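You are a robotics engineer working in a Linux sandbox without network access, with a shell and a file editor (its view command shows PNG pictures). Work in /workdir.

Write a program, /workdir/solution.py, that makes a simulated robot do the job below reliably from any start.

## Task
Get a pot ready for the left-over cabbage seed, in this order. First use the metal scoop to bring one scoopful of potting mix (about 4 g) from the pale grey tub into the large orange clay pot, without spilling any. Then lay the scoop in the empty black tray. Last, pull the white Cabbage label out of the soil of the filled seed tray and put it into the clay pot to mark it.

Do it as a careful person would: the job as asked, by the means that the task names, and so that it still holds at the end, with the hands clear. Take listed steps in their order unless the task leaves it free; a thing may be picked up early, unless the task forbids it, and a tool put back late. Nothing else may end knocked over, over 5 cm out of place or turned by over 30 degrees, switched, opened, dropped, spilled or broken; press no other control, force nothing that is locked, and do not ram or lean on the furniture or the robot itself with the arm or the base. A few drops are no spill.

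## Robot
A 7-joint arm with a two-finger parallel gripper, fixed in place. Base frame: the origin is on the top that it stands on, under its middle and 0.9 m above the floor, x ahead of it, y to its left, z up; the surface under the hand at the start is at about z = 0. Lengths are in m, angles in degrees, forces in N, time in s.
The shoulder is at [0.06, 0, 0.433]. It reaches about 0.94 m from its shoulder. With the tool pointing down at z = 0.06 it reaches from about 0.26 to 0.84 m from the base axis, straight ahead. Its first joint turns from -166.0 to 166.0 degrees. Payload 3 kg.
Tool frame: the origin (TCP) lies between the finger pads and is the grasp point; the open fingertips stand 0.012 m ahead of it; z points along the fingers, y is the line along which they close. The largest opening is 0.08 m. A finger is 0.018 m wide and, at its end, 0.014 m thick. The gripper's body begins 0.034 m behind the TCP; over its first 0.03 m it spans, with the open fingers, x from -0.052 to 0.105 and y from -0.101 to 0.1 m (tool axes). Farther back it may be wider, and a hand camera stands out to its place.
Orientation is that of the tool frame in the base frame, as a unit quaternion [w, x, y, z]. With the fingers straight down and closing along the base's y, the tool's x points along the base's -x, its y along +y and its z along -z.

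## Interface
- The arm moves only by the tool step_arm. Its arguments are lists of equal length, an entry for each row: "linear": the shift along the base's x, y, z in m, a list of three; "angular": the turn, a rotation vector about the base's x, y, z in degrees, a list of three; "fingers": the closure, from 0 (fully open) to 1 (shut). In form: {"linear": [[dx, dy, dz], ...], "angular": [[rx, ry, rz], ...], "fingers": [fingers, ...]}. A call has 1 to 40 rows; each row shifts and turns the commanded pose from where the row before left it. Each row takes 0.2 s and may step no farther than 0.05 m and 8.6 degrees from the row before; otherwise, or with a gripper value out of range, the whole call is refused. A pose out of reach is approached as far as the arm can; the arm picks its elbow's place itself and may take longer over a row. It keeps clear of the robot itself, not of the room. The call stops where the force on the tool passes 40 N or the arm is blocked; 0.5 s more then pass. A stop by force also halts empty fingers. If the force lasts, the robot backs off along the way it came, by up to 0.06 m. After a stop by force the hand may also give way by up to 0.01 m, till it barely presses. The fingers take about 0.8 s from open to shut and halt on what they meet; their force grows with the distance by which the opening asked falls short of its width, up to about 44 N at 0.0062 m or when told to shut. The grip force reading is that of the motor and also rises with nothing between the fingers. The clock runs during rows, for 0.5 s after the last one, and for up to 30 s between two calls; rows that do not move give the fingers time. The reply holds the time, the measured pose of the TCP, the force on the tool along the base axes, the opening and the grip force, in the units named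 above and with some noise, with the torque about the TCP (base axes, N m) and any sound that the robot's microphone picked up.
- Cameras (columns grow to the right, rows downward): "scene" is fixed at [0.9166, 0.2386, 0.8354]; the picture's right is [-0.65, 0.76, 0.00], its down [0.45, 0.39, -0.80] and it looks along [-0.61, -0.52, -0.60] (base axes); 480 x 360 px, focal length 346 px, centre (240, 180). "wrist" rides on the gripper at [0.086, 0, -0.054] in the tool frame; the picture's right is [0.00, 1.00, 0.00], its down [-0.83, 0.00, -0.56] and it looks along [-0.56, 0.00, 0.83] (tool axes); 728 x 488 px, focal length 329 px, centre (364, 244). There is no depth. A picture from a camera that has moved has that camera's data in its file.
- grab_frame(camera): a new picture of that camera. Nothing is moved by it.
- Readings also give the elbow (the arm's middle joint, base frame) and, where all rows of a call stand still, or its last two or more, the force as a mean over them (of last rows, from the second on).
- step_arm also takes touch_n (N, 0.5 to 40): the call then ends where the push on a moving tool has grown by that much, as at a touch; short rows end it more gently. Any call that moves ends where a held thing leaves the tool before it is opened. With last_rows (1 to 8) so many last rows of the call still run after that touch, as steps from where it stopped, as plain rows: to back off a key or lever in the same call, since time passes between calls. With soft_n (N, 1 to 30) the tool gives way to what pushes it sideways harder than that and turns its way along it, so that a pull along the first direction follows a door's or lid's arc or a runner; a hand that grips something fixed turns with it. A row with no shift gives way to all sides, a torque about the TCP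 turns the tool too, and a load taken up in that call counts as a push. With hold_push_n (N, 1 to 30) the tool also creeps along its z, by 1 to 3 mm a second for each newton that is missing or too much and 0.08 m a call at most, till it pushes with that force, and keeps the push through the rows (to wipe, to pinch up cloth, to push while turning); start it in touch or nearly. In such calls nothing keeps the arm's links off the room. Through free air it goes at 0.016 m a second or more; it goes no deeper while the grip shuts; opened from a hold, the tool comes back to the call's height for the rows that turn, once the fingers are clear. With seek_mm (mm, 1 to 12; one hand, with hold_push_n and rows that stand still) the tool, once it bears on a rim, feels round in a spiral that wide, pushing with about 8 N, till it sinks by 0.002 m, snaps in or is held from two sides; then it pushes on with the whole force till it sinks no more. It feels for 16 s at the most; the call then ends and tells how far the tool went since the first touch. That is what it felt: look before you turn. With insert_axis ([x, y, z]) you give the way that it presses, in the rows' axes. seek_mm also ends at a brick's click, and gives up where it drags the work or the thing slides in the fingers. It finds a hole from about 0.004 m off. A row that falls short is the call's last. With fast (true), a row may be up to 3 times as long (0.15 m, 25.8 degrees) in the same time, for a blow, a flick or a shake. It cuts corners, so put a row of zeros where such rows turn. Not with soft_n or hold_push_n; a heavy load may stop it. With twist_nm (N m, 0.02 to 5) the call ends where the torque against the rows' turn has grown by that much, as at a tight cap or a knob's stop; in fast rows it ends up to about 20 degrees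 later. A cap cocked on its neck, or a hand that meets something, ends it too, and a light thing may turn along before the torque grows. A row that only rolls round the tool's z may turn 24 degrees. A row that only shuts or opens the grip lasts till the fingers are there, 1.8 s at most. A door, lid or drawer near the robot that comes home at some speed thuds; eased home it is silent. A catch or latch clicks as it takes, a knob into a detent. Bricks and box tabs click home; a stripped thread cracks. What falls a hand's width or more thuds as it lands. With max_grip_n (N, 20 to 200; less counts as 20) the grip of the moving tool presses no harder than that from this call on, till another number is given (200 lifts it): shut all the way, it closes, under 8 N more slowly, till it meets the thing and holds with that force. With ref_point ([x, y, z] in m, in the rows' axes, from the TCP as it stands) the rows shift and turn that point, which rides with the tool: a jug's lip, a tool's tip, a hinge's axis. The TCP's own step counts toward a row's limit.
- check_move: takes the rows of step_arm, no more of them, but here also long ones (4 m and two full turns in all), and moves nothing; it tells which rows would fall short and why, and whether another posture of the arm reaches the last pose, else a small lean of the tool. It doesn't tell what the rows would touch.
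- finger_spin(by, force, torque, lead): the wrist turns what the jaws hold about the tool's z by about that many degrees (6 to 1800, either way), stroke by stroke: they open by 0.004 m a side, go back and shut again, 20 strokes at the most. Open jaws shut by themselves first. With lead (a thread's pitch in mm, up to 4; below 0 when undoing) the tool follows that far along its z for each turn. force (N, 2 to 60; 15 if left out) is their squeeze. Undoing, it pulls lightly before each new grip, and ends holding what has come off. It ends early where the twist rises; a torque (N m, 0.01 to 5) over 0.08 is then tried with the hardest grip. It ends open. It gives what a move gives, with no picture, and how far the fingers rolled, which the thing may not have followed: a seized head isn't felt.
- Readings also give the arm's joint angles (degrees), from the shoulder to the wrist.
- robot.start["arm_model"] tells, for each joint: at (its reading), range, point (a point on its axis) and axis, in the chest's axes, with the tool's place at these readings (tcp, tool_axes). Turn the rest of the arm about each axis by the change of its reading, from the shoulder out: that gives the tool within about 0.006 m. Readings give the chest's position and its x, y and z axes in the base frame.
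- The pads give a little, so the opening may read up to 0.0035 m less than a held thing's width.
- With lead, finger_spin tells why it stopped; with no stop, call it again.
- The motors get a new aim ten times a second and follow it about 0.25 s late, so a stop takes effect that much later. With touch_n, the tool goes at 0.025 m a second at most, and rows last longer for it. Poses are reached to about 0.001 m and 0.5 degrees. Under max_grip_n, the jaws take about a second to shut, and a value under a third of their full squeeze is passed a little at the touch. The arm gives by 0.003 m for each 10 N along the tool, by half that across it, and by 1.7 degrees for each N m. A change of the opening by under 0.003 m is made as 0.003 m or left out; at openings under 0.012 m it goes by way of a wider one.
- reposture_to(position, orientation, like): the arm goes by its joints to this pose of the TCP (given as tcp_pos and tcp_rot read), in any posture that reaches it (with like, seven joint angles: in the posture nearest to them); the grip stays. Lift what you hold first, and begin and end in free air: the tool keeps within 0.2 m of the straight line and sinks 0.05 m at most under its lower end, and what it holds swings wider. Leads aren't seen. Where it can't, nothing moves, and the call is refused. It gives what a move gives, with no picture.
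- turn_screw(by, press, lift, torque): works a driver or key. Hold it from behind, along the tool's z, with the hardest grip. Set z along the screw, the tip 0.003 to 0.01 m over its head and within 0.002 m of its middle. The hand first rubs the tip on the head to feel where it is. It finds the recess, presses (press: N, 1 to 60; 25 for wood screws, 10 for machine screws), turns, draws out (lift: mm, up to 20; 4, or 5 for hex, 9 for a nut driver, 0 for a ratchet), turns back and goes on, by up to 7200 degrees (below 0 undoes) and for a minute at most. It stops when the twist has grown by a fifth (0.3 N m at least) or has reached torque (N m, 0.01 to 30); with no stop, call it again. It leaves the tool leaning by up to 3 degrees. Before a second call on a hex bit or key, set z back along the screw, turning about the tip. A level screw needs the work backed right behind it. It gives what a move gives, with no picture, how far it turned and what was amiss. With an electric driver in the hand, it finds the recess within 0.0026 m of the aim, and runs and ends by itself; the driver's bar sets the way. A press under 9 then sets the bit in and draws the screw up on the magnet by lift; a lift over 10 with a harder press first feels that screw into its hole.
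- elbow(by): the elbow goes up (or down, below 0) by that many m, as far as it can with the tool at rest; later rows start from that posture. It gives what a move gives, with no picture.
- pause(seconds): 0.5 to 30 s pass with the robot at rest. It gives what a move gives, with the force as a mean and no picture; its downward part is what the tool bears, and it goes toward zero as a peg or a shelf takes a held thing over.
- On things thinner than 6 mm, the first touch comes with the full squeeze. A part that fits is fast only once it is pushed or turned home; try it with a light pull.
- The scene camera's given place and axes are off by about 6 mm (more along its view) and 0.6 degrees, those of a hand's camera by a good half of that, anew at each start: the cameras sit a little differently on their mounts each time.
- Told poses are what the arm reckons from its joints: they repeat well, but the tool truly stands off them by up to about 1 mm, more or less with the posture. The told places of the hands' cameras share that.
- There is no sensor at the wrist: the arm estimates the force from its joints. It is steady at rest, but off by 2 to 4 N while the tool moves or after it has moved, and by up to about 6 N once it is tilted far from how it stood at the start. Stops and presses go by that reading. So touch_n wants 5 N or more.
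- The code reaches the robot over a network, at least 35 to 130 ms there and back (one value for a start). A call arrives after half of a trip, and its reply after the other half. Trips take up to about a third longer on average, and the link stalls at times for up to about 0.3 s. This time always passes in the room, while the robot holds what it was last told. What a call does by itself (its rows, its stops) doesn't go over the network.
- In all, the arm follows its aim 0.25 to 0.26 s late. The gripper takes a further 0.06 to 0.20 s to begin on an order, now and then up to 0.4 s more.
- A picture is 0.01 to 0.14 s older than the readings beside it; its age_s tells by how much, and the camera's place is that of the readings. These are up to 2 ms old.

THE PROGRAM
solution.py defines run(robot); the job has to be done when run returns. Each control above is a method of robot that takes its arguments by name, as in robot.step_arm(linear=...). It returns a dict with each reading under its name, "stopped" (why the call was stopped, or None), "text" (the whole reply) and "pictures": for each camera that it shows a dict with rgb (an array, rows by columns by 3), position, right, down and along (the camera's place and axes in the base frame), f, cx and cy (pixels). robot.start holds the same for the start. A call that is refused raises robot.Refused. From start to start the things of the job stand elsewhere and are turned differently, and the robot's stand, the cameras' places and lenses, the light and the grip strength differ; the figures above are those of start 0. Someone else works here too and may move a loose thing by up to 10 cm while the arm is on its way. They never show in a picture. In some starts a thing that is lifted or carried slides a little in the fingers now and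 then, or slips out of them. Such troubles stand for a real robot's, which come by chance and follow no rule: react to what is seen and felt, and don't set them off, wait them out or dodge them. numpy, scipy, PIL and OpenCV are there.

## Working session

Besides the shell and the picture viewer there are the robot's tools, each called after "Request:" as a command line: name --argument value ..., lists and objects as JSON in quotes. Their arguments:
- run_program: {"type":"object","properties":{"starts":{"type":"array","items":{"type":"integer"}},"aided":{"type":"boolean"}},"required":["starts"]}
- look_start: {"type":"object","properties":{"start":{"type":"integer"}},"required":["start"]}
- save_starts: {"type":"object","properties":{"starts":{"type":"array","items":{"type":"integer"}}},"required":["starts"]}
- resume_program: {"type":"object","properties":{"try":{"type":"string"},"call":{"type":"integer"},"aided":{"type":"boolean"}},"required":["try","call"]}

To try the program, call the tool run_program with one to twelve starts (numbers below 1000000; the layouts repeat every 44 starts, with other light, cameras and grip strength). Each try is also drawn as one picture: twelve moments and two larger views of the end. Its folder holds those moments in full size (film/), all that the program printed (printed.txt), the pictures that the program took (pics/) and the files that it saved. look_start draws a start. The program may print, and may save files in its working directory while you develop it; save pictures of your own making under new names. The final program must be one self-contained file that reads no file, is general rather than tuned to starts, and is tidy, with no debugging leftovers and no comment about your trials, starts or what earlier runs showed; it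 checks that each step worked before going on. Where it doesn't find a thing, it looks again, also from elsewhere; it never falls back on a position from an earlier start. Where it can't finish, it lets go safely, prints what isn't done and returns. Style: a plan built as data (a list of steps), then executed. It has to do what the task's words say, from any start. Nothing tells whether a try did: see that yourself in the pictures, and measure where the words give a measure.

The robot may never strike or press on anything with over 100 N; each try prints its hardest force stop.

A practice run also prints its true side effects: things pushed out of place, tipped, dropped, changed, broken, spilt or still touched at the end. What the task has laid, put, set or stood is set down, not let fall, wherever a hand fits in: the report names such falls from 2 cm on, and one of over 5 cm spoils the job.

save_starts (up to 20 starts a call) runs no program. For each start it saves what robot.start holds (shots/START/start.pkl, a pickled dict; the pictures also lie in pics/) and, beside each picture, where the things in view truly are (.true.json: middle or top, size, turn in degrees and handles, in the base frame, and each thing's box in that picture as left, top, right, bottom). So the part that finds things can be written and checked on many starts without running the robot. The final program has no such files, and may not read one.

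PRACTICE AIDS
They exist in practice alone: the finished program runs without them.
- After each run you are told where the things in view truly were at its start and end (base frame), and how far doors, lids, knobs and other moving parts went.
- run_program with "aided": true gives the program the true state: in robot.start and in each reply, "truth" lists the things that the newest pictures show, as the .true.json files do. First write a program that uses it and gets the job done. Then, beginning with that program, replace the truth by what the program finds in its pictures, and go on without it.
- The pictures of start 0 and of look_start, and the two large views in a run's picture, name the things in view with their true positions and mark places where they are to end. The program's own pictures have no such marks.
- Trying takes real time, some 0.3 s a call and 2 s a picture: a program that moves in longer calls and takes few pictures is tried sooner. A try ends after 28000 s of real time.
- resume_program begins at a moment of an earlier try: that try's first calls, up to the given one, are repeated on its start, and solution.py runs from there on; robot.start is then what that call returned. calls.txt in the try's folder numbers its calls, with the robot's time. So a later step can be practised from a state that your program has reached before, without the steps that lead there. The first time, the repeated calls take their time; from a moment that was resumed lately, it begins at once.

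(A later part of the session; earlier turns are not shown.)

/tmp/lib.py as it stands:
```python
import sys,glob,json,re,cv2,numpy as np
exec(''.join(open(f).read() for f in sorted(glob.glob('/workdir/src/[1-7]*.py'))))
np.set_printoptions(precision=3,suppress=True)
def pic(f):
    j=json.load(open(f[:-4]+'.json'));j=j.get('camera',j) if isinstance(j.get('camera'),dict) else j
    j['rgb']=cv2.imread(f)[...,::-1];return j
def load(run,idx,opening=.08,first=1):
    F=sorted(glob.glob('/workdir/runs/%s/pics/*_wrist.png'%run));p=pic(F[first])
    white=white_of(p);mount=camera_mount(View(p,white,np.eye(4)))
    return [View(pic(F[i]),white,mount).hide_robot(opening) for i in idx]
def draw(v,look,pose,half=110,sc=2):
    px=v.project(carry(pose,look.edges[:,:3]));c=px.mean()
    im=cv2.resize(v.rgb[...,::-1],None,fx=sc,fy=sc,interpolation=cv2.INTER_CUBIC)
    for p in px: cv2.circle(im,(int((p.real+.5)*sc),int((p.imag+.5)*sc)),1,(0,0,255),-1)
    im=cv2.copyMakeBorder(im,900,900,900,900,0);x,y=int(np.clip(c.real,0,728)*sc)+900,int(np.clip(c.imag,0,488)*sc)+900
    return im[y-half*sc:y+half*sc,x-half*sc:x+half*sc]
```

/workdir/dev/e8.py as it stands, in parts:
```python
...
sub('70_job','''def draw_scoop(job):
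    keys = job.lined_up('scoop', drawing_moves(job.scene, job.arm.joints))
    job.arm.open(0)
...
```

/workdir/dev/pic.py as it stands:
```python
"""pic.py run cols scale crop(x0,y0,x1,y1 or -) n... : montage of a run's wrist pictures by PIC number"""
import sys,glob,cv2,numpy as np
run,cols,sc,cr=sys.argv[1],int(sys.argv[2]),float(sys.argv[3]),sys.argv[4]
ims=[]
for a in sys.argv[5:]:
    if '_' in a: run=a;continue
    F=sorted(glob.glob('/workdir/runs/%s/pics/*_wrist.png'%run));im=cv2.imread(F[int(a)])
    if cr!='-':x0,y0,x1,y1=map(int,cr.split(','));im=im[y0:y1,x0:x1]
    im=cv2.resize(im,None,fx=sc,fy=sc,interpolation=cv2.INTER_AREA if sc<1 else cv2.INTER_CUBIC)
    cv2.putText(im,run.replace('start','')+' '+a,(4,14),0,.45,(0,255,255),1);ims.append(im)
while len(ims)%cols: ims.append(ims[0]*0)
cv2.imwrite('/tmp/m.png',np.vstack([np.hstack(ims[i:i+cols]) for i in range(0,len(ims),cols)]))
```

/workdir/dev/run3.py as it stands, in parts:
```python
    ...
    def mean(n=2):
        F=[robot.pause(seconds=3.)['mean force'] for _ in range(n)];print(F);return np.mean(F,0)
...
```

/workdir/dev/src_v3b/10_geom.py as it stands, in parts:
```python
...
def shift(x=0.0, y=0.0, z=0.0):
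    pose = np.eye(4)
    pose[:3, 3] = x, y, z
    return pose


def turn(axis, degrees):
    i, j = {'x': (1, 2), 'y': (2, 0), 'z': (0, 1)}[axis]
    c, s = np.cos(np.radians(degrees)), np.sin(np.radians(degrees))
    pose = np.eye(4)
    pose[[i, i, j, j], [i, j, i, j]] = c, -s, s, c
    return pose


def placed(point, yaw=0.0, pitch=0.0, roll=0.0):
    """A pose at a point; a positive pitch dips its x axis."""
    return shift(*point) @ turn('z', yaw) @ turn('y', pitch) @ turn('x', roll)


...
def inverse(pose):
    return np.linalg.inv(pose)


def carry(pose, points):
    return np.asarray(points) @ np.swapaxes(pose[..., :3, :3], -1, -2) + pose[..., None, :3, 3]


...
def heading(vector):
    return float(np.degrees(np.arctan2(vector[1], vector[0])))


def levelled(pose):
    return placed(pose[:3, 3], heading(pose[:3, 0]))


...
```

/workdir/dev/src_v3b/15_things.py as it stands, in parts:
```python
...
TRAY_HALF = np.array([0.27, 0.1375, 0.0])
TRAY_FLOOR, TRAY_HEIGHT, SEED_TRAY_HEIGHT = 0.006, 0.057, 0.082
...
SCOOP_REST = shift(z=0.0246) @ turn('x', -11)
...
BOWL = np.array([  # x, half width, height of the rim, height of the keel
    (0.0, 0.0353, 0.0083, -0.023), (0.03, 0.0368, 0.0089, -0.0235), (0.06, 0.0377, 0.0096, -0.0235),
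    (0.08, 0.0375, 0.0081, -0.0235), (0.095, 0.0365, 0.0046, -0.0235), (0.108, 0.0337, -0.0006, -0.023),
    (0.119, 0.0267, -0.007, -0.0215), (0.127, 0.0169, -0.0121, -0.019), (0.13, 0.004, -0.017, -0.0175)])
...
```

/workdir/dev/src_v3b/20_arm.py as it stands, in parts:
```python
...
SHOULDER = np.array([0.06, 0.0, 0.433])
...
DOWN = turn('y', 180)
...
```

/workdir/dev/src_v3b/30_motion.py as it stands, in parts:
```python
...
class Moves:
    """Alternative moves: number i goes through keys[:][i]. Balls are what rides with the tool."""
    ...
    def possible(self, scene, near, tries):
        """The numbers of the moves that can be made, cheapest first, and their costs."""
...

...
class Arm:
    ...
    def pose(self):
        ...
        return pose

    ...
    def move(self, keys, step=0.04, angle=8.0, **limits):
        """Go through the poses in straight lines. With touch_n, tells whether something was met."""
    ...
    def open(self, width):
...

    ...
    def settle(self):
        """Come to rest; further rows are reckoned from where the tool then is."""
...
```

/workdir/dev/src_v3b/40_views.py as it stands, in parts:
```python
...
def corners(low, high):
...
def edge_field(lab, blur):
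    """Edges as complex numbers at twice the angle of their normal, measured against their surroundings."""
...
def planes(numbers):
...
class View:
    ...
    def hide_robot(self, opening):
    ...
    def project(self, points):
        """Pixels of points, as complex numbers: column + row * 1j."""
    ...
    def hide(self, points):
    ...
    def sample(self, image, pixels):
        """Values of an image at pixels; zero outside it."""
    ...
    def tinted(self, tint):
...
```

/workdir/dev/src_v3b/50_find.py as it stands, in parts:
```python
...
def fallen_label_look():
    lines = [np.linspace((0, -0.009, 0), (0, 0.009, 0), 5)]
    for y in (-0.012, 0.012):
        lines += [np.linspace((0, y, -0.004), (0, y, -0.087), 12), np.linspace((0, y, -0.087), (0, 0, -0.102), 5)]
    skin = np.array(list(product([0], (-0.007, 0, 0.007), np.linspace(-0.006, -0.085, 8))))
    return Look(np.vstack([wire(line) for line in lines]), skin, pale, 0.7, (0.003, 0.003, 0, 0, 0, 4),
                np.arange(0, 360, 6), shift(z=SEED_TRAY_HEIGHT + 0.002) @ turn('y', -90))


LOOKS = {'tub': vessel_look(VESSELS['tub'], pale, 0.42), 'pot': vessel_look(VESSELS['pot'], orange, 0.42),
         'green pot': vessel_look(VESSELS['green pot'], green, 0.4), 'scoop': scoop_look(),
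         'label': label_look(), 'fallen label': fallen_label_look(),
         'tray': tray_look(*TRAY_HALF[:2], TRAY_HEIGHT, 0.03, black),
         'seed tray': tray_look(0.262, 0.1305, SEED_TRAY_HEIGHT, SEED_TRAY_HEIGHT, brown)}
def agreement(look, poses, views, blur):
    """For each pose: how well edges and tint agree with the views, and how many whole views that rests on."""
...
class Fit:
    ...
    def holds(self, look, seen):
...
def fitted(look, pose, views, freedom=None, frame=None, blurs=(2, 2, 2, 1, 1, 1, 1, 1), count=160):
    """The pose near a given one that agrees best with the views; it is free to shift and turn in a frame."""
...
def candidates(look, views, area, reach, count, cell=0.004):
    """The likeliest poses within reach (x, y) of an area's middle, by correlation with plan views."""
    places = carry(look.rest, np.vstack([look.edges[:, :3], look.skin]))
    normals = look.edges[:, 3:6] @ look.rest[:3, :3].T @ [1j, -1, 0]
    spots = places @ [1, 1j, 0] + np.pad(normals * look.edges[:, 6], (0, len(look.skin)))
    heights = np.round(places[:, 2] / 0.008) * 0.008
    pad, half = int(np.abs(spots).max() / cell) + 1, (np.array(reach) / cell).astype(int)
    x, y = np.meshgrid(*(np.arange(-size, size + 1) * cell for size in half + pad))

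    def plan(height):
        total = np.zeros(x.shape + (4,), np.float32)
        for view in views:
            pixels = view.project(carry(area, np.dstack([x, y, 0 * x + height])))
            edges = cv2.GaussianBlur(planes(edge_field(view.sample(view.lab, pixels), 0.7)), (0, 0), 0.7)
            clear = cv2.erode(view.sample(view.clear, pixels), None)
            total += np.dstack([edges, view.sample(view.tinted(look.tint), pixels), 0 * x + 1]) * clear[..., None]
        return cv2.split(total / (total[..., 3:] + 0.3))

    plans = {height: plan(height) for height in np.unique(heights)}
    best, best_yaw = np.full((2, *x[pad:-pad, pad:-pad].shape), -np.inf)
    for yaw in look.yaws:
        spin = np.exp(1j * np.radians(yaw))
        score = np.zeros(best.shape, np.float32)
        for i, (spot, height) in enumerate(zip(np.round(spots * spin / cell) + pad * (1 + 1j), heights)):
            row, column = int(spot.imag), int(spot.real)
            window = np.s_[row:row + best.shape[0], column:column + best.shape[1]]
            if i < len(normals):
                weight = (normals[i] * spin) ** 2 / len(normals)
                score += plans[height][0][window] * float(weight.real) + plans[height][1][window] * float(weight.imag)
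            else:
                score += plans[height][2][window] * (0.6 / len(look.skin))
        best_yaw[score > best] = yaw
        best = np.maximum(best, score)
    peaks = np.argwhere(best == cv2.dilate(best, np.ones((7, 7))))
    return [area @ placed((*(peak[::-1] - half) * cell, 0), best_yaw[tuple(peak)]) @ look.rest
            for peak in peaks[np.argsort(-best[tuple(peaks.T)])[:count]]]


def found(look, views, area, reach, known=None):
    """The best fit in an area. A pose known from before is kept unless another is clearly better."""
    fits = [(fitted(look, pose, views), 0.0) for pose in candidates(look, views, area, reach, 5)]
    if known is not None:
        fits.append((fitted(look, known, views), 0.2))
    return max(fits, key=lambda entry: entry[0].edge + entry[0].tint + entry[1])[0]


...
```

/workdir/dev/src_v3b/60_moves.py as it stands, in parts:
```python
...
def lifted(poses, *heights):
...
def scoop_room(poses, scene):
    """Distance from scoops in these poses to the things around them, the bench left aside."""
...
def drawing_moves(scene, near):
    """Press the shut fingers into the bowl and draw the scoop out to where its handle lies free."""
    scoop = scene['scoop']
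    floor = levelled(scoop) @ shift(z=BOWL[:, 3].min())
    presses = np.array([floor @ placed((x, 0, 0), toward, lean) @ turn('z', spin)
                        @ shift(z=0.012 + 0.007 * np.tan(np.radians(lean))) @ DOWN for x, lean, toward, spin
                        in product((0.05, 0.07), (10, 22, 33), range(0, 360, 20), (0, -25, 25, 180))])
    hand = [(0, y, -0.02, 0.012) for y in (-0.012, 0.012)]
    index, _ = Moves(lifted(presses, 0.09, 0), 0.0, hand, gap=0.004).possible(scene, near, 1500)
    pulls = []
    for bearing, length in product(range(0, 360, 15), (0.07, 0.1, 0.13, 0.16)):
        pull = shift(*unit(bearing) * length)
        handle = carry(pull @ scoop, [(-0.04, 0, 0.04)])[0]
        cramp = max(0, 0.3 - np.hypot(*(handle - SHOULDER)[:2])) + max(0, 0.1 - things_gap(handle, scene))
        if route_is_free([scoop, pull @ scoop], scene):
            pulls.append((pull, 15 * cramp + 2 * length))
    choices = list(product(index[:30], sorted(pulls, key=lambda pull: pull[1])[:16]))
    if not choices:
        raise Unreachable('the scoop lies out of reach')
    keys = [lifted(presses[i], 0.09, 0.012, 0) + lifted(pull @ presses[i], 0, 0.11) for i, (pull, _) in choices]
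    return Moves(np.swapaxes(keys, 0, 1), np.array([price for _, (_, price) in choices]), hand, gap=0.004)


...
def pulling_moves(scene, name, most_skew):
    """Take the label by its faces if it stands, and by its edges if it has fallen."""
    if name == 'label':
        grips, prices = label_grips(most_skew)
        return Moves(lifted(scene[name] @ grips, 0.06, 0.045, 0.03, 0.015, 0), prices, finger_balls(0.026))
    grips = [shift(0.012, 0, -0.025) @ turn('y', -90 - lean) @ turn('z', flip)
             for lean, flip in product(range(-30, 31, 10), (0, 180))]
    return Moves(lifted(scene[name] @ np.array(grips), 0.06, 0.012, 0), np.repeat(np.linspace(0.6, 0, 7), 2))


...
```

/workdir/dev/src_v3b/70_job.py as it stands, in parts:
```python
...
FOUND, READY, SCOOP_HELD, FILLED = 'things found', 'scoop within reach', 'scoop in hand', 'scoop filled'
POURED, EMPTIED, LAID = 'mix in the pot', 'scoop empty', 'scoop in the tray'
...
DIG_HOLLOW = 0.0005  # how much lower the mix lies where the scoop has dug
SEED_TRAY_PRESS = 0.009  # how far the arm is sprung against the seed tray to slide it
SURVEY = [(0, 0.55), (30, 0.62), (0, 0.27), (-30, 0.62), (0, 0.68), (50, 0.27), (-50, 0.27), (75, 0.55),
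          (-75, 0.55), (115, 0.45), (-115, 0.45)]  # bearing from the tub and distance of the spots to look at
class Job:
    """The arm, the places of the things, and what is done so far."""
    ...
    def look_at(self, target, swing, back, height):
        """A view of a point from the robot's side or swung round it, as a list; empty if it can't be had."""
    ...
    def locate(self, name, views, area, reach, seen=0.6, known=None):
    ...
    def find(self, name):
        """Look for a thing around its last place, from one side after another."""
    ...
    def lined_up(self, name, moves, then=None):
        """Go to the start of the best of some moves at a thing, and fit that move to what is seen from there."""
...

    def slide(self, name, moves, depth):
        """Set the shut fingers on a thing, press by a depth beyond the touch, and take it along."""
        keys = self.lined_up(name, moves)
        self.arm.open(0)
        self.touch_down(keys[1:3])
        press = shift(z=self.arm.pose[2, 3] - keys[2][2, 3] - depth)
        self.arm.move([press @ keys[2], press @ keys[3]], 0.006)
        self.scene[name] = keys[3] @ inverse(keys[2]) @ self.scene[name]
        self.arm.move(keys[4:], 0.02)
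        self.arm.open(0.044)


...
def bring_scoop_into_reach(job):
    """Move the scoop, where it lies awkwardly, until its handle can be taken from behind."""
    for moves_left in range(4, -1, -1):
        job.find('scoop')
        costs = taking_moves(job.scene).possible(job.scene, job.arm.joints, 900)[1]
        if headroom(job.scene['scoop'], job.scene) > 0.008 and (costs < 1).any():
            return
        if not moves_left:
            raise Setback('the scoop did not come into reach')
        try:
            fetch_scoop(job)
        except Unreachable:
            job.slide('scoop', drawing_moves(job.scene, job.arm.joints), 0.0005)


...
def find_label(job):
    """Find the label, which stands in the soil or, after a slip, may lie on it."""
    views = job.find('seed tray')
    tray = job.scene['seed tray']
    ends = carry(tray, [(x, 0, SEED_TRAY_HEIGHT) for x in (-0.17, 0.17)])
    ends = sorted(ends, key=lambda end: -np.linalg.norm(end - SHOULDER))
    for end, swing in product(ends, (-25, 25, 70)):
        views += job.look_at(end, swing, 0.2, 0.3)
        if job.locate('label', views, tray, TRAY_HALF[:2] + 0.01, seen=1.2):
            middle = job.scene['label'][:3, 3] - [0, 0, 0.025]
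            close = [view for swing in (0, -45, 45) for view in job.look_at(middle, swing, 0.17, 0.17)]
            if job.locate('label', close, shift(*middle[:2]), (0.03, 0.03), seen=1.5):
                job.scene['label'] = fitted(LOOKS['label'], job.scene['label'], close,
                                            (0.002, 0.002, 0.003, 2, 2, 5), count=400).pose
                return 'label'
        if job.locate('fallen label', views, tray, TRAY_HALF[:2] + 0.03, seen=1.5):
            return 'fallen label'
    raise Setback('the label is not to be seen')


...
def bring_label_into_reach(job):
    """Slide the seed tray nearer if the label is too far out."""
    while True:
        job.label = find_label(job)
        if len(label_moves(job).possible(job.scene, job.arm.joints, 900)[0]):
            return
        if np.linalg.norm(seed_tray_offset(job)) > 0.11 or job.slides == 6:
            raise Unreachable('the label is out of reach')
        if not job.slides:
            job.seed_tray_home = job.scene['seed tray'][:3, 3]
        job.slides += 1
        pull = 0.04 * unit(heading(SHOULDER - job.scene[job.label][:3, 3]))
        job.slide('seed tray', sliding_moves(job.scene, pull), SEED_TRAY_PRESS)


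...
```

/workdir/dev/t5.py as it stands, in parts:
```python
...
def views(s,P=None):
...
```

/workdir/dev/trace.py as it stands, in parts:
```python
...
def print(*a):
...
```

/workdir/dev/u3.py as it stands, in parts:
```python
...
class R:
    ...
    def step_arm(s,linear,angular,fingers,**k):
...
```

```bash
cd /workdir && cat > /tmp/cand.py <<'E'
exec(open('/tmp/lib.py').read())
def candidates2(look, views, area, reach, count, cell=0.004,bal=1,norm=None,tw=.6):
    places = carry(look.rest, np.vstack([look.edges[:, :3], look.skin]))
    normals = look.edges[:, 3:6] @ look.rest[:3, :3].T @ [1j, -1, 0]
    weights = (normals ** 2 - bal*np.mean(normals ** 2) * np.abs(normals)) / len(normals)
    spots = places @ [1, 1j, 0] + np.pad(normals * look.edges[:, 6], (0, len(look.skin)))
    heights = np.round(places[:, 2] / 0.008) * 0.008
    pad, half = int(np.abs(spots).max() / cell) + 1, (np.array(reach) / cell).astype(int)
    x, y = np.meshgrid(*(np.arange(-size, size + 1) * cell for size in half + pad))
    def plan(height):
        total = np.zeros(x.shape + (4,), np.float32)
        for view in views:
            pixels = view.project(carry(area, np.dstack([x, y, 0 * x + height])))
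            edges = cv2.GaussianBlur(planes(edge_field(view.sample(view.lab, pixels), 0.7)), (0, 0), 0.7)
            clear = cv2.erode(view.sample(view.clear, pixels), None)
            total += np.dstack([edges, view.sample(view.tinted(look.tint), pixels), 0 * x + 1]) * clear[..., None]
        return cv2.split(total / (total[..., 3:] + 0.3))
    plans = {height: plan(height) for height in np.unique(heights)}
    best, best_yaw = np.full((2, *x[pad:-pad, pad:-pad].shape), -np.inf)
    for yaw in look.yaws:
        spin = np.exp(1j * np.radians(yaw))
        score,shown = np.zeros((2,*best.shape), np.float32)
        for i, (spot, height) in enumerate(zip(np.round(spots * spin / cell) + pad * (1 + 1j), heights)):
            row, column = int(spot.imag), int(spot.real)
            window = np.s_[row:row + best.shape[0], column:column + best.shape[1]]
            if i < len(normals):
                weight = weights[i] * spin ** 2
                score += plans[height][0][window] * float(weight.real) + plans[height][1][window] * float(weight.imag)
            else:
                score += plans[height][2][window] * (tw / len(look.skin))
                shown += plans[height][3][window] / len(look.skin)
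        if norm: score/=shown+norm
        best_yaw[score > best] = yaw
        best = np.maximum(best, score)
    peaks = np.argwhere(best == cv2.dilate(best, np.ones((7, 7))))
    return [area @ placed((*(peak[::-1] - half) * cell, 0), best_yaw[tuple(peak)]) @ look.rest
            for peak in peaks[np.argsort(-best[tuple(peaks.T)])[:count]]]
def rank(P,true):
    return next((k for k,p in enumerate(P) if np.linalg.norm((p-true)[:2,3])<.015 and abs((heading(p[:3,0])-heading(true[:3,0])+180)%360-180)<12),99)
E
cat > /tmp/l.py <<'E'
exec(open('/tmp/cand.py').read())
V=load('050_start8534',range(9,13),.044)+load('050_start8534',range(13,30),0)
L=LOOKS['scoop'];LC=replace(L,edges=L.edges[np.abs(L.edges[:,4])>0.6])
true=placed((.135,-.053,0),-77.2)@SCOOP_REST
f=found(L,V[:2],shift(.22,-.04),(.3,.3));print(f.edge,agreement(LC,f.pose[None],V[:2],1))
for idx in ([0,1],[0,1,2],[4],[4,5],[4,5,6],[4,5,6,7],list(range(8,14))):
    vs=[V[i] for i in idx];t=fitted(L,true,vs)
    print(idx,'e%.2f t%.2f s%.2f c%.2f'%(t.edge,t.tint,t.seen,agreement(LC,t.pose[None],vs,1)[0][0]),[(k,rank(candidates2(L,vs,shift(.25,0),(.3,.3),60,bal=k[0],norm=k[1],tw=k[2]),true)) for k in ((1,None,.6),(0,.15,.6),(1,.15,.6),(1,.3,.6),(1,.15,.3),(1,.3,.3),(1,None,.3))])
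E
python3 /tmp/l.py
```

```text
0.5256158999415332 (array([0.388]), array([0.954]), array([1.826]))
[0, 1] e0.75 t0.65 s0.75 c0.77 [((1, None, 0.6), 99), ((0, 0.15, 0.6), 99), ((1, 0.15, 0.6), 50), ((1, 0.3, 0.6), 48), ((1, 0.15, 0.3), 10), ((1, 0.3, 0.3), 13), ((1, None, 0.3), 99)]
[0, 1, 2] e0.68 t0.70 s1.27 c0.64 [((1, None, 0.6), 99), ((0, 0.15, 0.6), 40), ((1, 0.15, 0.6), 33), ((1, 0.3, 0.6), 59), ((1, 0.15, 0.3), 5), ((1, 0.3, 0.3), 4), ((1, None, 0.3), 99)]
[4] e0.75 t0.83 s0.57 c0.57 [((1, None, 0.6), 50), ((0, 0.15, 0.6), 7), ((1, 0.15, 0.6), 2), ((1, 0.3, 0.6), 6), ((1, 0.15, 0.3), 1), ((1, 0.3, 0.3), 1), ((1, None, 0.3), 29)]
[4, 5] e0.73 t0.86 s0.85 c0.62 [((1, None, 0.6), 45), ((0, 0.15, 0.6), 3), ((1, 0.15, 0.6), 2), ((1, 0.3, 0.6), 5), ((1, 0.15, 0.3), 4), ((1, 0.3, 0.3), 2), ((1, None, 0.3), 37)]
[4, 5, 6] e0.73 t0.85 s1.27 c0.64 [((1, None, 0.6), 99), ((0, 0.15, 0.6), 8), ((1, 0.15, 0.6), 7), ((1, 0.3, 0.6), 10), ((1, 0.15, 0.3), 7), ((1, 0.3, 0.3), 5), ((1, None, 0.3), 50)]
[4, 5, 6, 7] e0.71 t0.84 s1.65 c0.63 [((1, None, 0.6), 99), ((0, 0.15, 0.6), 6), ((1, 0.15, 0.6), 7), ((1, 0.3, 0.6), 10), ((1, 0.15, 0.3), 7), ((1, 0.3, 0.3), 5), ((1, None, 0.3), 47)]
[8, 9, 10, 11, 12, 13] e0.76 t0.67 s2.79 c0.66 [((1, None, 0.6), 99), ((0, 0.15, 0.6), 3), ((1, 0.15, 0.6), 6), ((1, 0.3, 0.6), 15), ((1, 0.15, 0.3), 0), ((1, 0.3, 0.3), 1), ((1, None, 0.3), 11)]
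```

```bash
cd /workdir && python3 - <<'E'
import re
def sub(f,a,b):
    s=open('src/'+f).read();assert s.count(a)==1,(f,a,s.count(a));open('src/'+f,'w').write(s.replace(a,b))
sub('50_find.py','''    """The likeliest poses within reach (x, y) of an area's middle, by correlation with plan views."""
''','''    """The likeliest poses within reach (x, y) of an area's middle, by correlation with plan views.

    The weights are blind to the boards' grain, and a thing that is partly hidden is judged by what shows of it.
    """
''')
sub('50_find.py','''    spots = places @''','''    weights = (normals ** 2 - np.mean(normals ** 2) * np.abs(normals)) / len(normals)
    spots = places @''')
sub('50_find.py','''        score = np.zeros(best.shape, np.float32)
''','''        score, shown = np.zeros((2, *best.shape), np.float32)
''')
sub('50_find.py','''weight = (normals[i] * spin) ** 2 / len(normals)''','''weight = weights[i] * spin ** 2''')
sub('50_find.py','''(0.6 / len(look.skin))
''','''(0.3 / len(look.skin))
                shown += plans[height][3][window] / len(look.skin)
        score /= shown + 0.3
''')
sub('50_find.py','candidates(look, views, area, reach, 5)','candidates(look, views, area, reach, 10)')
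sub('50_find.py','fitted(look, known, views), 0.2))','fitted(look, known, views), 0.15))')
sub('50_find.py','entry[0].edge + entry[0].tint + entry[1]','entry[0].edge + entry[0].tint / 2 + entry[1]')
E
cat > /tmp/reg.py <<'E'
import sys,glob,json,cv2,numpy as np,pickle,time
from multiprocessing import Pool
cv2.setNumThreads(1)
def mod(d):
    g={'__name__':'__main__'};exec(''.join(open(f).read() for f in sorted(glob.glob('/workdir/%s/[1-7]*.py'%d))),g);return g
G=mod(sys.argv[1])
def pic(f):
    j=json.load(open(f[:-4]+'.json'));j=j.get('camera',j) if isinstance(j.get('camera'),dict) else j
    j['rgb']=cv2.imread(f)[...,::-1];return j
def one(run):
    F=sorted(glob.glob('/workdir/runs/%s/pics/*_wrist.png'%run));p=pic(F[1])
    white=G['white_of'](p);mount=G['camera_mount'](G['View'](p,white,np.eye(4)))
    V=[G['View'](pic(f),white,mount).hide_robot(.08) for f in F[2:9]]
    out={}
    def loc(key,name,vs,area,reach,seen):
        t=time.time();f=G['found'](G['LOOKS'][name],vs,area,reach)
        out[key]=(f.holds(G['LOOKS'][name],seen),f.pose,f.edge,f.tint,f.seen,time.time()-t);return f
    loc('tub1','tub',V[:2],G['shift'](.25),(.8,1.),.65)
    for name in ('tub','pot','tray','seed tray','green pot','scoop'): f=loc(name,name,V[:5],G['shift'](.25),(.8,1.),.65)
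    loc('scoop2','scoop',V[5:6],G['shift'](*f.pose[:2,3]),(.14,.14),.6)
    return run,out
runs=sorted(d.split('/')[-1] for r in ('043','044','048','050') for d in glob.glob('/workdir/runs/%s_*'%r))
with Pool(2) as p: R=dict(p.map(one,runs,1))
pickle.dump(R,open(sys.argv[2],'wb'))
E
time python3 /tmp/reg.py dev/src_v3b /tmp/old.pkl; time python3 /tmp/reg.py src /tmp/new.pkl
cat > /tmp/cmp.py <<'E'
import pickle,numpy as np
O,N=(pickle.load(open('/tmp/%s.pkl'%n,'rb')) for n in('old','new'))
for k in O['050_start8010']:
    print(k,'holds',sum(O[r][k][0] for r in O),sum(N[r][k][0] for r in O),'time %.2f %.2f'%(np.mean([O[r][k][5] for r in O]),np.mean([N[r][k][5] for r in O])))
    for r in O:
        o,n=O[r][k],N[r][k]
        if o[0]!=n[0] or (o[0] and np.linalg.norm((o[1]-n[1])[:3,3])>.003): print('   ',r,o[0],o[1][:2,3].round(3),np.round(o[2:5],2),'|',n[0],n[1][:2,3].round(3),np.round(n[2:5],2))
E
python3 /tmp/cmp.py
```

```text
Still running in the background as job /tmp/bash_jobs.1000/5e9bba4d682d (pid 14866).
real	4m43.527s
user	9m11.758s
sys	0m6.752s
```

```bash
cd /workdir && python3 - <<'E'
def sub(f,a,b):
    s=open('src/'+f).read();assert s.count(a)==1,(f,a,s.count(a));open('src/'+f,'w').write(s.replace(a,b))
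sub('50_find.py','''skin, pale, 0.7, (0.003, 0.003, 0, 0, 0, 4),
                np.arange(0, 360, 6), shift(z=SEED_TRAY_HEIGHT + 0.002) @ turn('y', -90))''','''skin, pale, 0.7,
                (0.003, 0.003, 0.002, 0, 0, 4), np.arange(0, 360, 6), shift(z=0.002) @ turn('y', -90))''')
sub('60_moves.py','''    grips = [shift(0.012, 0, -0.025) @ turn('y', -90 - lean) @ turn('z', flip)
             for lean, flip in product(range(-30, 31, 10), (0, 180))]
    return Moves(lifted(scene[name] @ np.array(grips), 0.06, 0.012, 0), np.repeat(np.linspace(0.6, 0, 7), 2))
''','''    choices = list(product((0.025, 0.045, 0.07), range(-50, 51, 10), (0, 180)))
    grips = [shift(0.012, 0, -along) @ turn('y', -90 - lean) @ turn('z', flip) for along, lean, flip in choices]
    return Moves(lifted(scene[name] @ np.array(grips), 0.06, 0.012, 0),
                 np.array([along * 10 + abs(lean - 30) / 100 for along, lean, _ in choices]))
''')
sub('70_job.py','''    """Find the label, which stands in the soil or, after a slip, may lie on it."""
    views = job.find('seed tray')
    tray = job.scene['seed tray']
    ends = carry(tray, [(x, 0, SEED_TRAY_HEIGHT) for x in (-0.17, 0.17)])
    ends = sorted(ends, key=lambda end: -np.linalg.norm(end - SHOULDER))
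''','''    """Find the label, which stands in the soil or, after a slip, may lie on it or on the way to the pot."""
    views = job.find('seed tray')
    tray = job.scene['seed tray']
    soil = tray @ shift(z=SEED_TRAY_HEIGHT)
    ends = sorted(carry(soil, [(-0.17, 0, 0), (0.17, 0, 0)]), key=lambda end: -np.linalg.norm(end - SHOULDER))
''')
sub('70_job.py','''        if job.locate('fallen label', views, tray, TRAY_HALF[:2] + 0.03, seen=1.5):
            return 'fallen label'
''','''        if job.locate('fallen label', views, soil, TRAY_HALF[:2] + 0.03, seen=1.5):
            return 'fallen label'
    midway, views = (ends[0] + job.scene['pot'][:3, 3]) * [0.5, 0.5, 0], []
    for swing in (0, 70, -70, 30, -30):
        views += job.look_at(midway, swing, 0.08, 0.42)
        if job.locate('fallen label', views, shift(*midway[:2], 0.003), (0.4, 0.4), seen=1.5):
            return 'fallen label'
''')
sub('70_job.py','''    """Slide the seed tray nearer if the label is too far out."""''','''    """Slide the seed tray nearer if the label stands too far out in it, or has fallen close behind it."""''')
E
sleep 240; cat /tmp/bash_jobs.1000/5e9bba4d682d/stdout
```

```text
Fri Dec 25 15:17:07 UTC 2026
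tub1 holds 43 44 time 0.32 0.45
    044_start4779 False [0.616 0.301] [0.18 0.99 1.65] | True [ 0.367 -0.4  ] [0.67 0.81 0.72]
tub holds 48 48 time 0.63 0.90
pot holds 46 46 time 0.68 0.96
tray holds 48 48 time 3.29 4.01
seed tray holds 48 48 time 2.84 3.55
green pot holds 43 43 time 0.47 0.74
scoop holds 48 48 time 2.85 3.44
scoop2 holds 48 48 time 0.23 0.32
    050_start8057 True [0.31  0.275] [0.85 0.98 1.  ] | True [0.307 0.276] [0.8  0.98 1.  ]
```

```bash
cd /workdir && cat > /tmp/l.py <<'E'
exec(open('/tmp/lib.py').read())
V=load('050_start8534',range(9,13),.044)+load('050_start8534',range(13,30),0)
L=LOOKS['scoop']
for idx,c,r in (([0],(.38,-.02),.14),([0,1],(.38,-.02),.2),([0,1,2],(.38,-.02),.3),([4],(.22,.1),.14),([4,5],(.22,.1),.2),([4,5,6],(.22,.1),.3),([4,5,6,7],(.22,.1),.4)):
    f=found(L,[V[i] for i in idx],shift(*c),(r,r));print(idx,f.holds(L,.6),f.pose[:2,3],round(heading(f.pose[:3,0])),'%.2f %.2f %.2f'%(f.edge,f.tint,f.seen))
for idx in (range(8,13),range(8,14),range(8,16)):
    f=found(L,[V[i] for i in idx],shift(.25),(.8,1.));print(idx,f.holds(L,.65),f.pose[:2,3],round(heading(f.pose[:3,0])),'%.2f %.2f %.2f'%(f.edge,f.tint,f.seen))
scene={'scoop':placed((.135,-.053,0),-77.2)@SCOOP_REST,'tub':shift(.303,-.36),'pot':shift(.332,-.709),'tray':placed((.04,-.5,0),-90),'seed tray':placed((.652,-.335,0),-81)}
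near=np.array([0,-20,0,150,0,50,0.])
print(scoop_room(scene['scoop'],scene))
for f in (fetching_moves,drawing_moves):
    try: m=f(scene,near);print(f.__name__,len(m.possible(scene,near,900)[0]))
    except Unreachable as e: print(f.__name__,e)
V=load('050_start8344',range(30,37),.044)
L=LOOKS['fallen label']
for idx in ([0,1],[0,1,2],[0,1,2,3],[0,3],[4,5,6]):
  for z,c,r in((.003,(.7,.38),(.4,.4)),(.082,(.385,.5),(.3,.17))):
    f=found(L,[V[i] for i in idx],shift(*c,z),r);print(idx,z,f.holds(L,1.5),carry(f.pose,[(0,0,-.05)])[0],round(heading(f.pose[:3,2])),'%.2f %.2f %.2f'%(f.edge,f.tint,f.seen))
E
python3 /tmp/l.py
```

```text
[0] False [0.309 0.08 ] 73 0.30 0.98 1.00
[0, 1] False [ 0.178 -0.047] -90 0.36 0.84 1.62
[0, 1, 2] True [ 0.134 -0.052] -77 0.69 0.70 1.26
[4] False [0.154 0.223] 98 0.37 0.98 0.95
[4, 5] True [ 0.135 -0.051] -77 0.71 0.87 0.84
[4, 5, 6] True [ 0.135 -0.05 ] -77 0.72 0.83 1.27
[4, 5, 6, 7] True [ 0.135 -0.05 ] -77 0.70 0.82 1.63
range(8, 13) True [ 0.134 -0.052] -77 0.74 0.68 2.32
range(8, 14) True [ 0.134 -0.052] -77 0.76 0.67 2.79
range(8, 16) True [ 0.134 -0.053] -77 0.74 0.69 3.73
-0.02008282249667301
fetching_moves the handle lies out of reach
drawing_moves the scoop lies out of reach
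[0, 1] 0.003 False [1.048 0.387 0.002] 0 0.62 0.99 1.81
[0, 1] 0.082 False [0.706 0.477 0.081] -177 0.41 0.49 2.00
[0, 1, 2] 0.003 False [1.046 0.387 0.004] -1 0.60 0.99 2.81
[0, 1, 2] 0.082 False [0.094 0.354 0.083] 13 0.61 0.00 0.19
[0, 1, 2, 3] 0.003 False [1.046 0.387 0.004] -1 0.60 0.99 2.81
[0, 1, 2, 3] 0.082 False [0.094 0.354 0.083] 13 0.61 0.00 0.19
[0, 3] 0.003 True [0.714 0.483 0.012] 0 0.83 0.84 1.90
[0, 3] 0.082 False [0.684 0.607 0.082] 180 0.40 0.55 1.00
[4, 5, 6] 0.003 False [1.116 0.377 0.003] 113 0.49 0.89 1.00
[4, 5, 6] 0.082 False [0.538 0.602 0.084] 99 0.64 0.00 0.15
```

```bash
cd /workdir && cat > /tmp/l.py <<'E'
exec(open('/tmp/lib.py').read())
import time
scene={'scoop':placed((.135,-.053,0),-77.2)@SCOOP_REST,'tub':shift(.303,-.36),'pot':shift(.332,-.709),'tray':placed((.04,-.5,0),-90),'seed tray':placed((.652,-.335,0),-81)}
near=np.array([0,-20,0,150,0,50,0.])
scoop=scene['scoop'];floor = levelled(scoop) @ shift(z=BOWL[:, 3].min())
ch=list(product((0.03,0.05, 0.07,.09,.1), (10, 22, 33,45,55), range(0, 360, 20), (0, -25, 25, 180,90,-90)))
presses = np.array([floor @ placed((x, 0, 0), toward, lean) @ turn('z', spin) @ shift(z=0.012 + 0.007 * np.tan(np.radians(lean))) @ DOWN for x, lean, toward, spin in ch])
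hand = [(0, y, -0.02, 0.012) for y in (-0.012, 0.012)]
for name,keys in (('vertical',lifted(presses, 0.09, 0)),('along',[presses@shift(z=-.09),presses])):
    t=time.time();index,c = Moves(keys, 0.0, hand, gap=0.004).possible(scene, near, 1500)
    print(name,len(index),time.time()-t,[(ch[i],round(float(k),2)) for i,k in zip(index,c)][:30])
E
python3 /tmp/l.py
```

```text
vertical 2 0.4636070728302002 [((0.1, 45, 80, 0), 0.47), ((0.09, 45, 80, 0), 0.59)]
along 3 0.5118696689605713 [((0.1, 45, 80, 0), 0.29), ((0.09, 45, 80, 0), 0.36), ((0.1, 45, 100, 0), 0.49)]
```

```bash
cd /workdir && grep -h -A9 "## slide scoop" runs/*/log.txt | grep " F \|##" | sed -E 's/.*F (\[[^]]*\]) w ([0-9.]+)(.*)/\1\3/' | tr '\n' ' ' | sed 's/## slide/\n/g' | cut -c1-220 | head -40
```

```text
 scoop t 36.8 lip 0.0260 [1.1, -1.0, 2.2]   [0.7, -0.8, 2.2]   [0.9, -0.9, 2.3]   [0.5, -0.8, 1.6]   [2.3, 1.2, 1.9] stopped in row 4: the force on the tool changed by as much as was asked; the commanded pose now lies on
 scoop t 38.6 lip 0.0260 [1.4, -1.1, 0.2]   [1.3, -1.1, 0.0]   [1.1, -0.7, -1.4]   [-0.2, 1.2, -1.5]   [0.3, -0.3, -3.8] stopped in row 4: the force on the tool changed by as much as was asked; the commanded pose now lie
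 scoop t 31.5 lip 0.0260 [0.7, -2.1, 0.8]   [0.8, -2.0, 0.8]   [0.8, -2.0, 0.9]   [0.3, -1.5, 0.2]   [0.5, 0.4, 0.7] stopped in row 4: the force on the tool changed by as much as was asked; the commanded pose now lies on
 scoop t 54.9 lip 0.0260 [0.0, 0.3, 3.0]   [0.0, 0.2, 3.0]   [0.3, 0.3, 3.0]   [-1.6, 0.4, 2.6]   [-0.9, -0.2, 4.6] stopped in row 5: the force on the tool changed by as much as was asked; the commanded pose now lies on 
 scoop t 38.8 lip 0.0260 [-1.6, -1.3, 1.6]   [-1.6, -1.2, 1.5]   [-1.5, -1.2, 1.5]   [-1.2, -0.3, 1.5]   [-0.6, -0.6, 1.8] stopped in row 5: the force on the tool changed by as much as was asked; the commanded pose now l
 scoop t 35.9 lip 0.0260 [0.3, -0.2, -1.1]   [0.3, -0.2, -1.1]   [0.4, -0.2, -1.1]   [0.1, 0.5, -0.8]   [-0.2, 0.3, -0.8] stopped in row 4: the force on the tool changed by as much as was asked; the commanded pose now li
 scoop t 31.9 lip 0.0270 [0.8, -0.7, -0.7]   [0.9, -0.8, -0.7]   [0.9, -0.7, -0.7]   [-0.9, -1.5, 0.8]   [0.2, -1.5, 1.3] stopped in row 4: the force on the tool changed by as much as was asked; the commanded pose now li
 scoop t 36.3 lip 0.0270 [0.1, -0.8, 1.9]   [0.0, -0.8, 2.0]   [0.7, -1.5, 1.6]   [0.8, -1.0, 3.4]   [0.9, -0.8, 3.7]   
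 scoop t 53.2 lip 0.0270 [1.0, -0.5, 2.1]   [1.0, -0.5, 2.1]   [0.9, -0.5, 2.2]   [1.0, -0.5, 2.4]   [1.6, -0.1, 3.1] stopped in row 4: the force on the tool changed by as much as was asked; the commanded pose now lies o
 scoop t 31.3 lip 0.0270 [1.6, -1.2, 0.6]   [1.7, -1.3, 0.6]   [1.7, -1.3, 0.7]   [-1.2, -1.0, -0.2]   [0.6, 0.7, 1.1] stopped in row 4: the force on the tool changed by as much as was asked; the commanded pose now lies 
 scoop t 37.0 lip 0.0270 [0.9, 3.5, 1.0]   [0.8, 3.4, 1.2]   [0.7, 3.4, 1.1]   [0.1, 2.6, 1.1]   [1.3, 2.5, 1.8] stopped in row 4: the force on the tool changed by as much as was asked; the commanded pose now lies on the
 scoop t 37.1 lip 0.0270 [0.5, -0.7, 2.2]   [0.9, -0.3, 1.8]   [0.9, -0.4, 1.8]   [0.2, -0.9, 1.9]   [0.3, -1.3, 3.6] stopped in row 4: the force on the tool changed by as much as was asked; the commanded pose now lies o
 scoop t 36.4 lip 0.0270 [-1.8, -0.8, 0.6]   [-1.8, -1.5, -0.3]   [-1.1, -1.4, -0.9]   [-1.0, -4.3, -2.9]   [-0.9, -4.7, -2.6]   
 scoop t 38.1 lip 0.0270 [1.6, 1.5, -0.5]   [1.6, 1.4, -0.5]   [0.9, 1.6, -1.9]   [0.4, 1.7, -1.2]   [0.7, 2.1, -1.0]   
 scoop t 36.8 lip 0.0270 [2.3, -2.6, 2.6]   [2.5, -2.5, 2.6]   [2.5, -2.5, 2.7]   [1.6, -1.6, 2.9]   [2.8, -1.4, 2.7] stopped in row 4: the force on the tool changed by as much as was asked; the commanded pose now lies o
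 scoop t 52.7 lip 0.0270 [3.0, 0.4, 0.8]   [2.9, 0.5, 0.8]   [2.9, 0.5, 0.8]   [0.9, -0.5, 2.8]   [1.3, 0.3, 4.6] stopped in row 4: the force on the tool changed by as much as was asked; the commanded pose now lies on th
 scoop t 37.3 lip 0.0270 [0.0, -0.3, 1.2]   [0.0, -0.2, 1.3]   [-0.6, 0.2, -0.1]   [0.3, -1.2, 2.1]   [0.2, -1.5, 2.0]   
 scoop t 85.8 lip 0.0270 [0.7, -0.3, 1.6]   [0.7, -0.2, 1.6]   [0.8, -0.3, 1.6]   [0.4, 0.2, 1.1]   [1.0, -0.5, 3.3] stopped in row 4: the force on the tool changed by as much as was asked; the commanded pose now lies on
 scoop t 36.3 lip 0.0270 [1.2, -1.1, -0.2]   [1.2, -1.2, -0.3]   [1.2, -1.1, -0.3]   [0.9, -1.2, 1.2]   [0.7, -1.1, 1.7] stopped in row 4: the force on the tool changed by as much as was asked; the commanded pose now lie
```

```bash
cd /workdir && python3 - <<'E'
def sub(f,a,b,n=1):
    s=open('src/'+f).read();assert s.count(a)==n,(f,a,s.count(a));open('src/'+f,'w').write(s.replace(a,b))
sub('70_job.py','''SEED_TRAY_PRESS = 0.009  # how far the arm is sprung against the seed tray to slide it
''','''SLIDING = {'scoop': (0.0005, 12), 'seed tray': (0.009, 40)}  # how far the arm is sprung on it, and the most push
''')
sub('70_job.py','''    def slide(self, name, moves, depth):
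        """Set the shut fingers on a thing, press by a depth beyond the touch, and take it along."""
        keys = self.lined_up(name, moves)
''','''    def slide(self, name, moves):
        """Set the shut fingers on a thing, press a little beyond the touch, and take it along."""
        depth, most_push = SLIDING[name]
        keys = self.lined_up(name, moves)
''')
sub('70_job.py','''        self.arm.move([press @ keys[2], press @ keys[3]], 0.006)
        self.scene[name] = keys[3] @ inverse(keys[2]) @ self.scene[name]
        self.arm.move(keys[4:], 0.02)
''','''        self.arm.move([press @ keys[2], press @ keys[3]], 0.006, touch_n=most_push)
        self.scene[name] = shift(*(self.arm.aim - keys[2])[:2, 3]) @ self.scene[name]
        self.arm.move(lifted(self.arm.aim, 0.11), 0.02)
''')
sub('70_job.py',', SEED_TRAY_PRESS)',')',2)
sub('70_job.py','job.arm.joints), 0.0005)','job.arm.joints))')
sub('70_job.py','''    midway, views = (ends[0] + job.scene['pot'][:3, 3]) * [0.5, 0.5, 0], []
    for swing in (0, 70, -70, 30, -30):
        views += job.look_at(midway, swing, 0.08, 0.42)
        if job.locate('fallen label', views, shift(*midway[:2], 0.003), (0.4, 0.4), seen=1.5):
''','''    midway, views = (ends[0] + job.scene['pot'][:3, 3]) * [0.5, 0.5, 0], []
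    for swing in (0, 70, -70, 30, -30):
        for view in job.look_at(midway, swing, 0.08, 0.42):
            view.hide(carry(tray, corners(-TRAY_HALF, TRAY_HALF + [0, 0, SEED_TRAY_HEIGHT])))
            views.append(view)
        if job.locate('fallen label', views, shift(*midway[:2], 0.003), (0.33, 0.33), seen=1.5):
''')
sub('60_moves.py','''    presses = np.array([floor @ placed((x, 0, 0), toward, lean) @ turn('z', spin)
                        @ shift(z=0.012 + 0.007 * np.tan(np.radians(lean))) @ DOWN for x, lean, toward, spin
                        in product((0.05, 0.07), (10, 22, 33), range(0, 360, 20), (0, -25, 25, 180))])
    hand = [(0, y, -0.02, 0.012) for y in (-0.012, 0.012)]
    index, _ = Moves(lifted(presses, 0.09, 0), 0.0, hand, gap=0.004).possible(scene, near, 1500)
''','''    stances = list(product((0.05, 0.07, 0.095), (10, 22, 33, 45), range(0, 360, 20), (0, -25, 25, 180)))
    presses = np.array([floor @ placed((x, 0, 0), toward, lean) @ turn('z', spin)
                        @ shift(z=0.012 + 0.007 * np.tan(np.radians(lean))) @ DOWN
                        for x, lean, toward, spin in stances])
    awkward = np.array([float(x > 0.08) + float(lean > 40) for x, lean, _, _ in stances])
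    hand = [(0, y, -0.02, 0.012) for y in (-0.012, 0.012)]
    index, _ = Moves(lifted(presses, 0.09, 0), awkward, hand, gap=0.004).possible(scene, near, 2500)
''')
sub('60_moves.py','''    return Moves(np.swapaxes(keys, 0, 1), np.array([price for _, (_, price) in choices]), hand, gap=0.004)''',
'''    prices = np.array([awkward[i] + price for i, (_, price) in choices])
    return Moves(np.swapaxes(keys, 0, 1), prices, hand, gap=0.004)''')
E
cat > /tmp/l.py <<'E'
exec(open('/tmp/lib.py').read())
scene={'scoop':placed((.135,-.053,0),-77.2)@SCOOP_REST,'tub':shift(.303,-.36),'pot':shift(.332,-.709),'tray':placed((.04,-.5,0),-90),'seed tray':placed((.652,-.335,0),-81)}
near=np.array([0,-20,0,150,0,50,0.])
m=drawing_moves(scene,near);i,c=m.possible(scene,near,900);print(len(i),c[:5]);print([k[:3,3] for k in m[i[0]]])
E
python3 /tmp/l.py
cat > dev/exp13.py <<'E'


_init = Job.__init__
def _resumed(job, robot):
    robot.step_arm(linear=[[0, 0, 0]], angular=[[0, 0, 0]], fingers=[0])
    _init(job, robot)
    job.arm.open(0.08); job.arm.settle()
    job.scene = {'tub': shift(.525, .178), 'pot': shift(.863, .243), 'tray': placed((.55, -.11, 0), 0),
       'seed tray': placed((.385, .502, 0), 9), 'green pot': shift(.9, 0)}
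    job.facts = {FOUND, POURED, EMPTIED, LAID}
Job.__init__ = _resumed
E
./build.sh trace exp13
```

```text
11 [3.688 3.74  3.748 3.867 4.083]
[array([ 0.169, -0.145,  0.105]), array([ 0.169, -0.145,  0.027]), array([ 0.169, -0.145,  0.015]), array([ 0.329, -0.145,  0.015]), array([ 0.329, -0.145,  0.125])]
```

Request:
resume_program --try "050_start8344" --call 147

```text
start 8344: the program ran to its end; ended at 442 s after 199 calls; force stops 0; side effects: none; picture: runs/051_start8344/film.png
truly, at the start (base frame, m): potting scoop middle [0.327, 0.178, 0.021], turned 98.0 degrees; potting mix tub middle [0.525, 0.178, 0.056], turned -57.0 degrees; clay plant pot middle [0.863, 0.243, 0.07], turned -65.0 degrees; spare flat middle [0.55, -0.11, 0.029], turned 0.0 degrees; cabbage label middle [0.612, 0.585, 0.09], turned 9.0 degrees
truly, at the end (base frame, m): potting scoop middle [0.464, -0.086, 0.025], turned -15.0 degrees; potting mix tub middle [0.525, 0.178, 0.056], turned -57.0 degrees; clay plant pot middle [0.863, 0.243, 0.07], turned -65.0 degrees; spare flat middle [0.55, -0.11, 0.029], turned 0.0 degrees; cabbage label middle [0.714, 0.484, 0.006], turned -1.0 degrees; cabbage cell insert middle [0.384, 0.502, 0.043], turned 9.0 degrees
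truly, parts that move: wand valve turns from 0 (shut) to 90 (open) degrees: -0 at the start, -0 to -0 on the way, -0 at the end
put_label_in_pot: it is out of reach
put_label_in_pot: it is out of reach
put_label_in_pot: it is out of reach
put_label_in_pot: it is out of reach
put_label_in_pot: it is out of reach
put_label_in_pot: it is out of reach
put_label_in_pot: it is out of reach
put_label_in_pot: it is out of reach
Not done: label put into the pot, label seen in the pot, seed tray in its place, hand clear
```

```bash
cd /workdir; grep -v "^   t" runs/051_start8344/log.txt | grep -v PIC | cut -c1-150 | tail -42; grep -A14 "## pull_label" runs/051_start8344/log.txt | cut -c1-220; n=$(ls runs/051_start8344/pics/*_wrist.png | wc -l); python3 dev/pic.py 051_start8344 3 .7 - -6 -5 -4 -3 -2 -1
```

```text
 found fallen label [0.7663 0.4844 0.0108 y179.4 p-90.0 r0.0] e1.13 t0.98 s1.00
 found fallen label [0.7666 0.4853 0.0083 y179.4 p-90.0 r0.0] e1.17 t0.99 s2.00
## slide seed tray t 316.4 lip 0.0275
 fitted seed tray [0.3664 0.4879 0.0000 y8.7 p-0.0 r0.0] e0.88 t0.92 s0.46 moved 2.3
 found seed tray [0.3355 0.4700 0.0000 y8.6 p-0.0 r0.0] e0.88 t0.98 s0.90
 found label [0.6083 0.4688 0.1420 y85.3 p-0.0 r0.0] e0.38 t0.93 s2.00
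 found fallen label [0.5956 0.4716 0.0756 y1.0 p-90.0 r0.0] e0.55 t0.77 s1.62
 found label [0.6129 0.4648 0.1420 y55.7 p-0.0 r0.0] e0.26 t0.63 s2.77
 found fallen label [0.6002 0.4731 0.0696 y0.6 p-90.0 r0.0] e0.44 t0.60 s2.63
 found label [0.0892 0.4272 0.1420 y164.3 p-0.0 r0.0] e0.35 t0.33 s1.00
 found fallen label [0.0857 0.3753 0.0849 y178.6 p-90.0 r0.0] e0.69 t0.00 s0.44
 found label [0.0713 0.4387 0.1420 y2.6 p-0.0 r0.0] e0.47 t0.21 s1.99
 found fallen label [0.5973 0.6510 0.0827 y-172.2 p-90.0 r0.0] e0.35 t0.63 s4.00
 found label [0.5839 0.6230 0.1420 y133.8 p-0.0 r0.0] e0.24 t0.48 s4.00
 found fallen label [0.5973 0.6510 0.0827 y-172.2 p-90.0 r0.0] e0.35 t0.63 s4.00
 found label [0.5839 0.6230 0.1420 y133.8 p-0.0 r0.0] e0.24 t0.48 s4.00
 found fallen label [0.5973 0.6510 0.0827 y-172.2 p-90.0 r0.0] e0.35 t0.63 s4.00
 found fallen label [0.7657 0.4839 0.0121 y179.5 p-90.0 r0.0] e1.11 t0.98 s1.00
 found fallen label [0.7656 0.4835 0.0110 y179.1 p-90.0 r0.0] e1.15 t0.99 s2.00
## pull_label  t 377.1 lip 0.0275
 fitted fallen label [0.7649 0.4854 0.0110 y-90.7 p-89.3 r-89.8] e0.98 t0.98 s1.00 moved 2.0
## put_label_in_pot  t 393.8 lip 0.0275
!! put_label_in_pot: it is out of reach
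## put_label_in_pot  t 395.8 lip 0.0275
!! put_label_in_pot: it is out of reach
## put_label_in_pot  t 397.6 lip 0.0275
!! put_label_in_pot: it is out of reach
## put_label_in_pot  t 397.6 lip 0.0275
!! put_label_in_pot: it is out of reach
## put_label_in_pot  t 397.6 lip 0.0275
!! put_label_in_pot: it is out of reach
## put_label_in_pot  t 397.6 lip 0.0275
!! put_label_in_pot: it is out of reach
## put_label_in_pot  t 397.6 lip 0.0275
!! put_label_in_pot: it is out of reach
## put_label_in_pot  t 397.6 lip 0.0275
!! put_label_in_pot: it is out of reach
## put_back  t 397.6 lip 0.0275
## slide seed tray t 412.8 lip 0.0275
 fitted seed tray [0.3325 0.4690 0.0000 y8.6 p-0.0 r0.0] e0.88 t0.96 s0.43 moved 3.2
 found seed tray [0.3859 0.5011 0.0000 y8.7 p-0.0 r0.0] e0.94 t0.98 s0.99
!! Not done: label put into the pot, label seen in the pot, seed tray in its place, hand clear
## pull_label  t 377.1 lip 0.0275
   t 380.9 [0.7204, 0.4845, 0.0832] [45.5, 73.8, -12.9, 60.7, -20.4, 25.3, -117.8] F [1.7, 1.2, 0.4] w 0.0437  
   t 382.1 [0.7206, 0.4841, 0.0828] [45.5, 73.8, -12.9, 60.7, -20.4, 25.4, -117.8] F [1.7, 1.5, -0.4] w 0.0437  
PIC 31
 fitted fallen label [0.7649 0.4854 0.0110 y-90.7 p-89.3 r-89.8] e0.98 t0.98 s1.00 moved 2.0
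   t 383.6 [0.7206, 0.4841, 0.0828] [45.5, 73.8, -12.9, 60.7, -20.4, 25.4, -117.8] F [1.6, 1.6, -0.3] w 0.0399  
   t 386.0 [0.7209, 0.4832, 0.0355] [44.1, 82.5, -12.2, 51.1, -20.2, 26.5, -118.1] F [-0.5, 2.1, 1.1] w 0.0399  
   t 388.6 [0.7206, 0.4843, 0.0154] [43.4, 87.6, -11.9, 44.5, -19.9, 28.1, -118.5] F [1.6, -0.2, 2.8] w 0.0399  
   t 389.8 [0.7205, 0.4843, 0.0153] [43.5, 87.7, -12.0, 44.2, -19.8, 28.5, -118.0] F [1.5, 0.6, 0.8] w 0.0234  
   t 393.1 [0.7205, 0.484, 0.0827] [46.2, 73.9, -13.8, 60.7, -18.1, 25.6, -119.4] F [1.5, 0.6, -1.8] w 0.0234  
   t 393.8 [0.7206, 0.4838, 0.1027] [46.3, 70.8, -13.6, 63.4, -18.5, 25.9, -119.7] F [1.0, 1.1, 0.2] w 0.0234  
## put_label_in_pot  t 393.8 lip 0.0275
!! put_label_in_pot: it is out of reach
   t 395.8 [0.7203, 0.4836, 0.2232] [46.1, 55.3, -11.6, 73.0, -19.9, 31.3, -122.6] F [3.3, 0.0, 0.3] w 0.0234  
## put_label_in_pot  t 395.8 lip 0.0275
```

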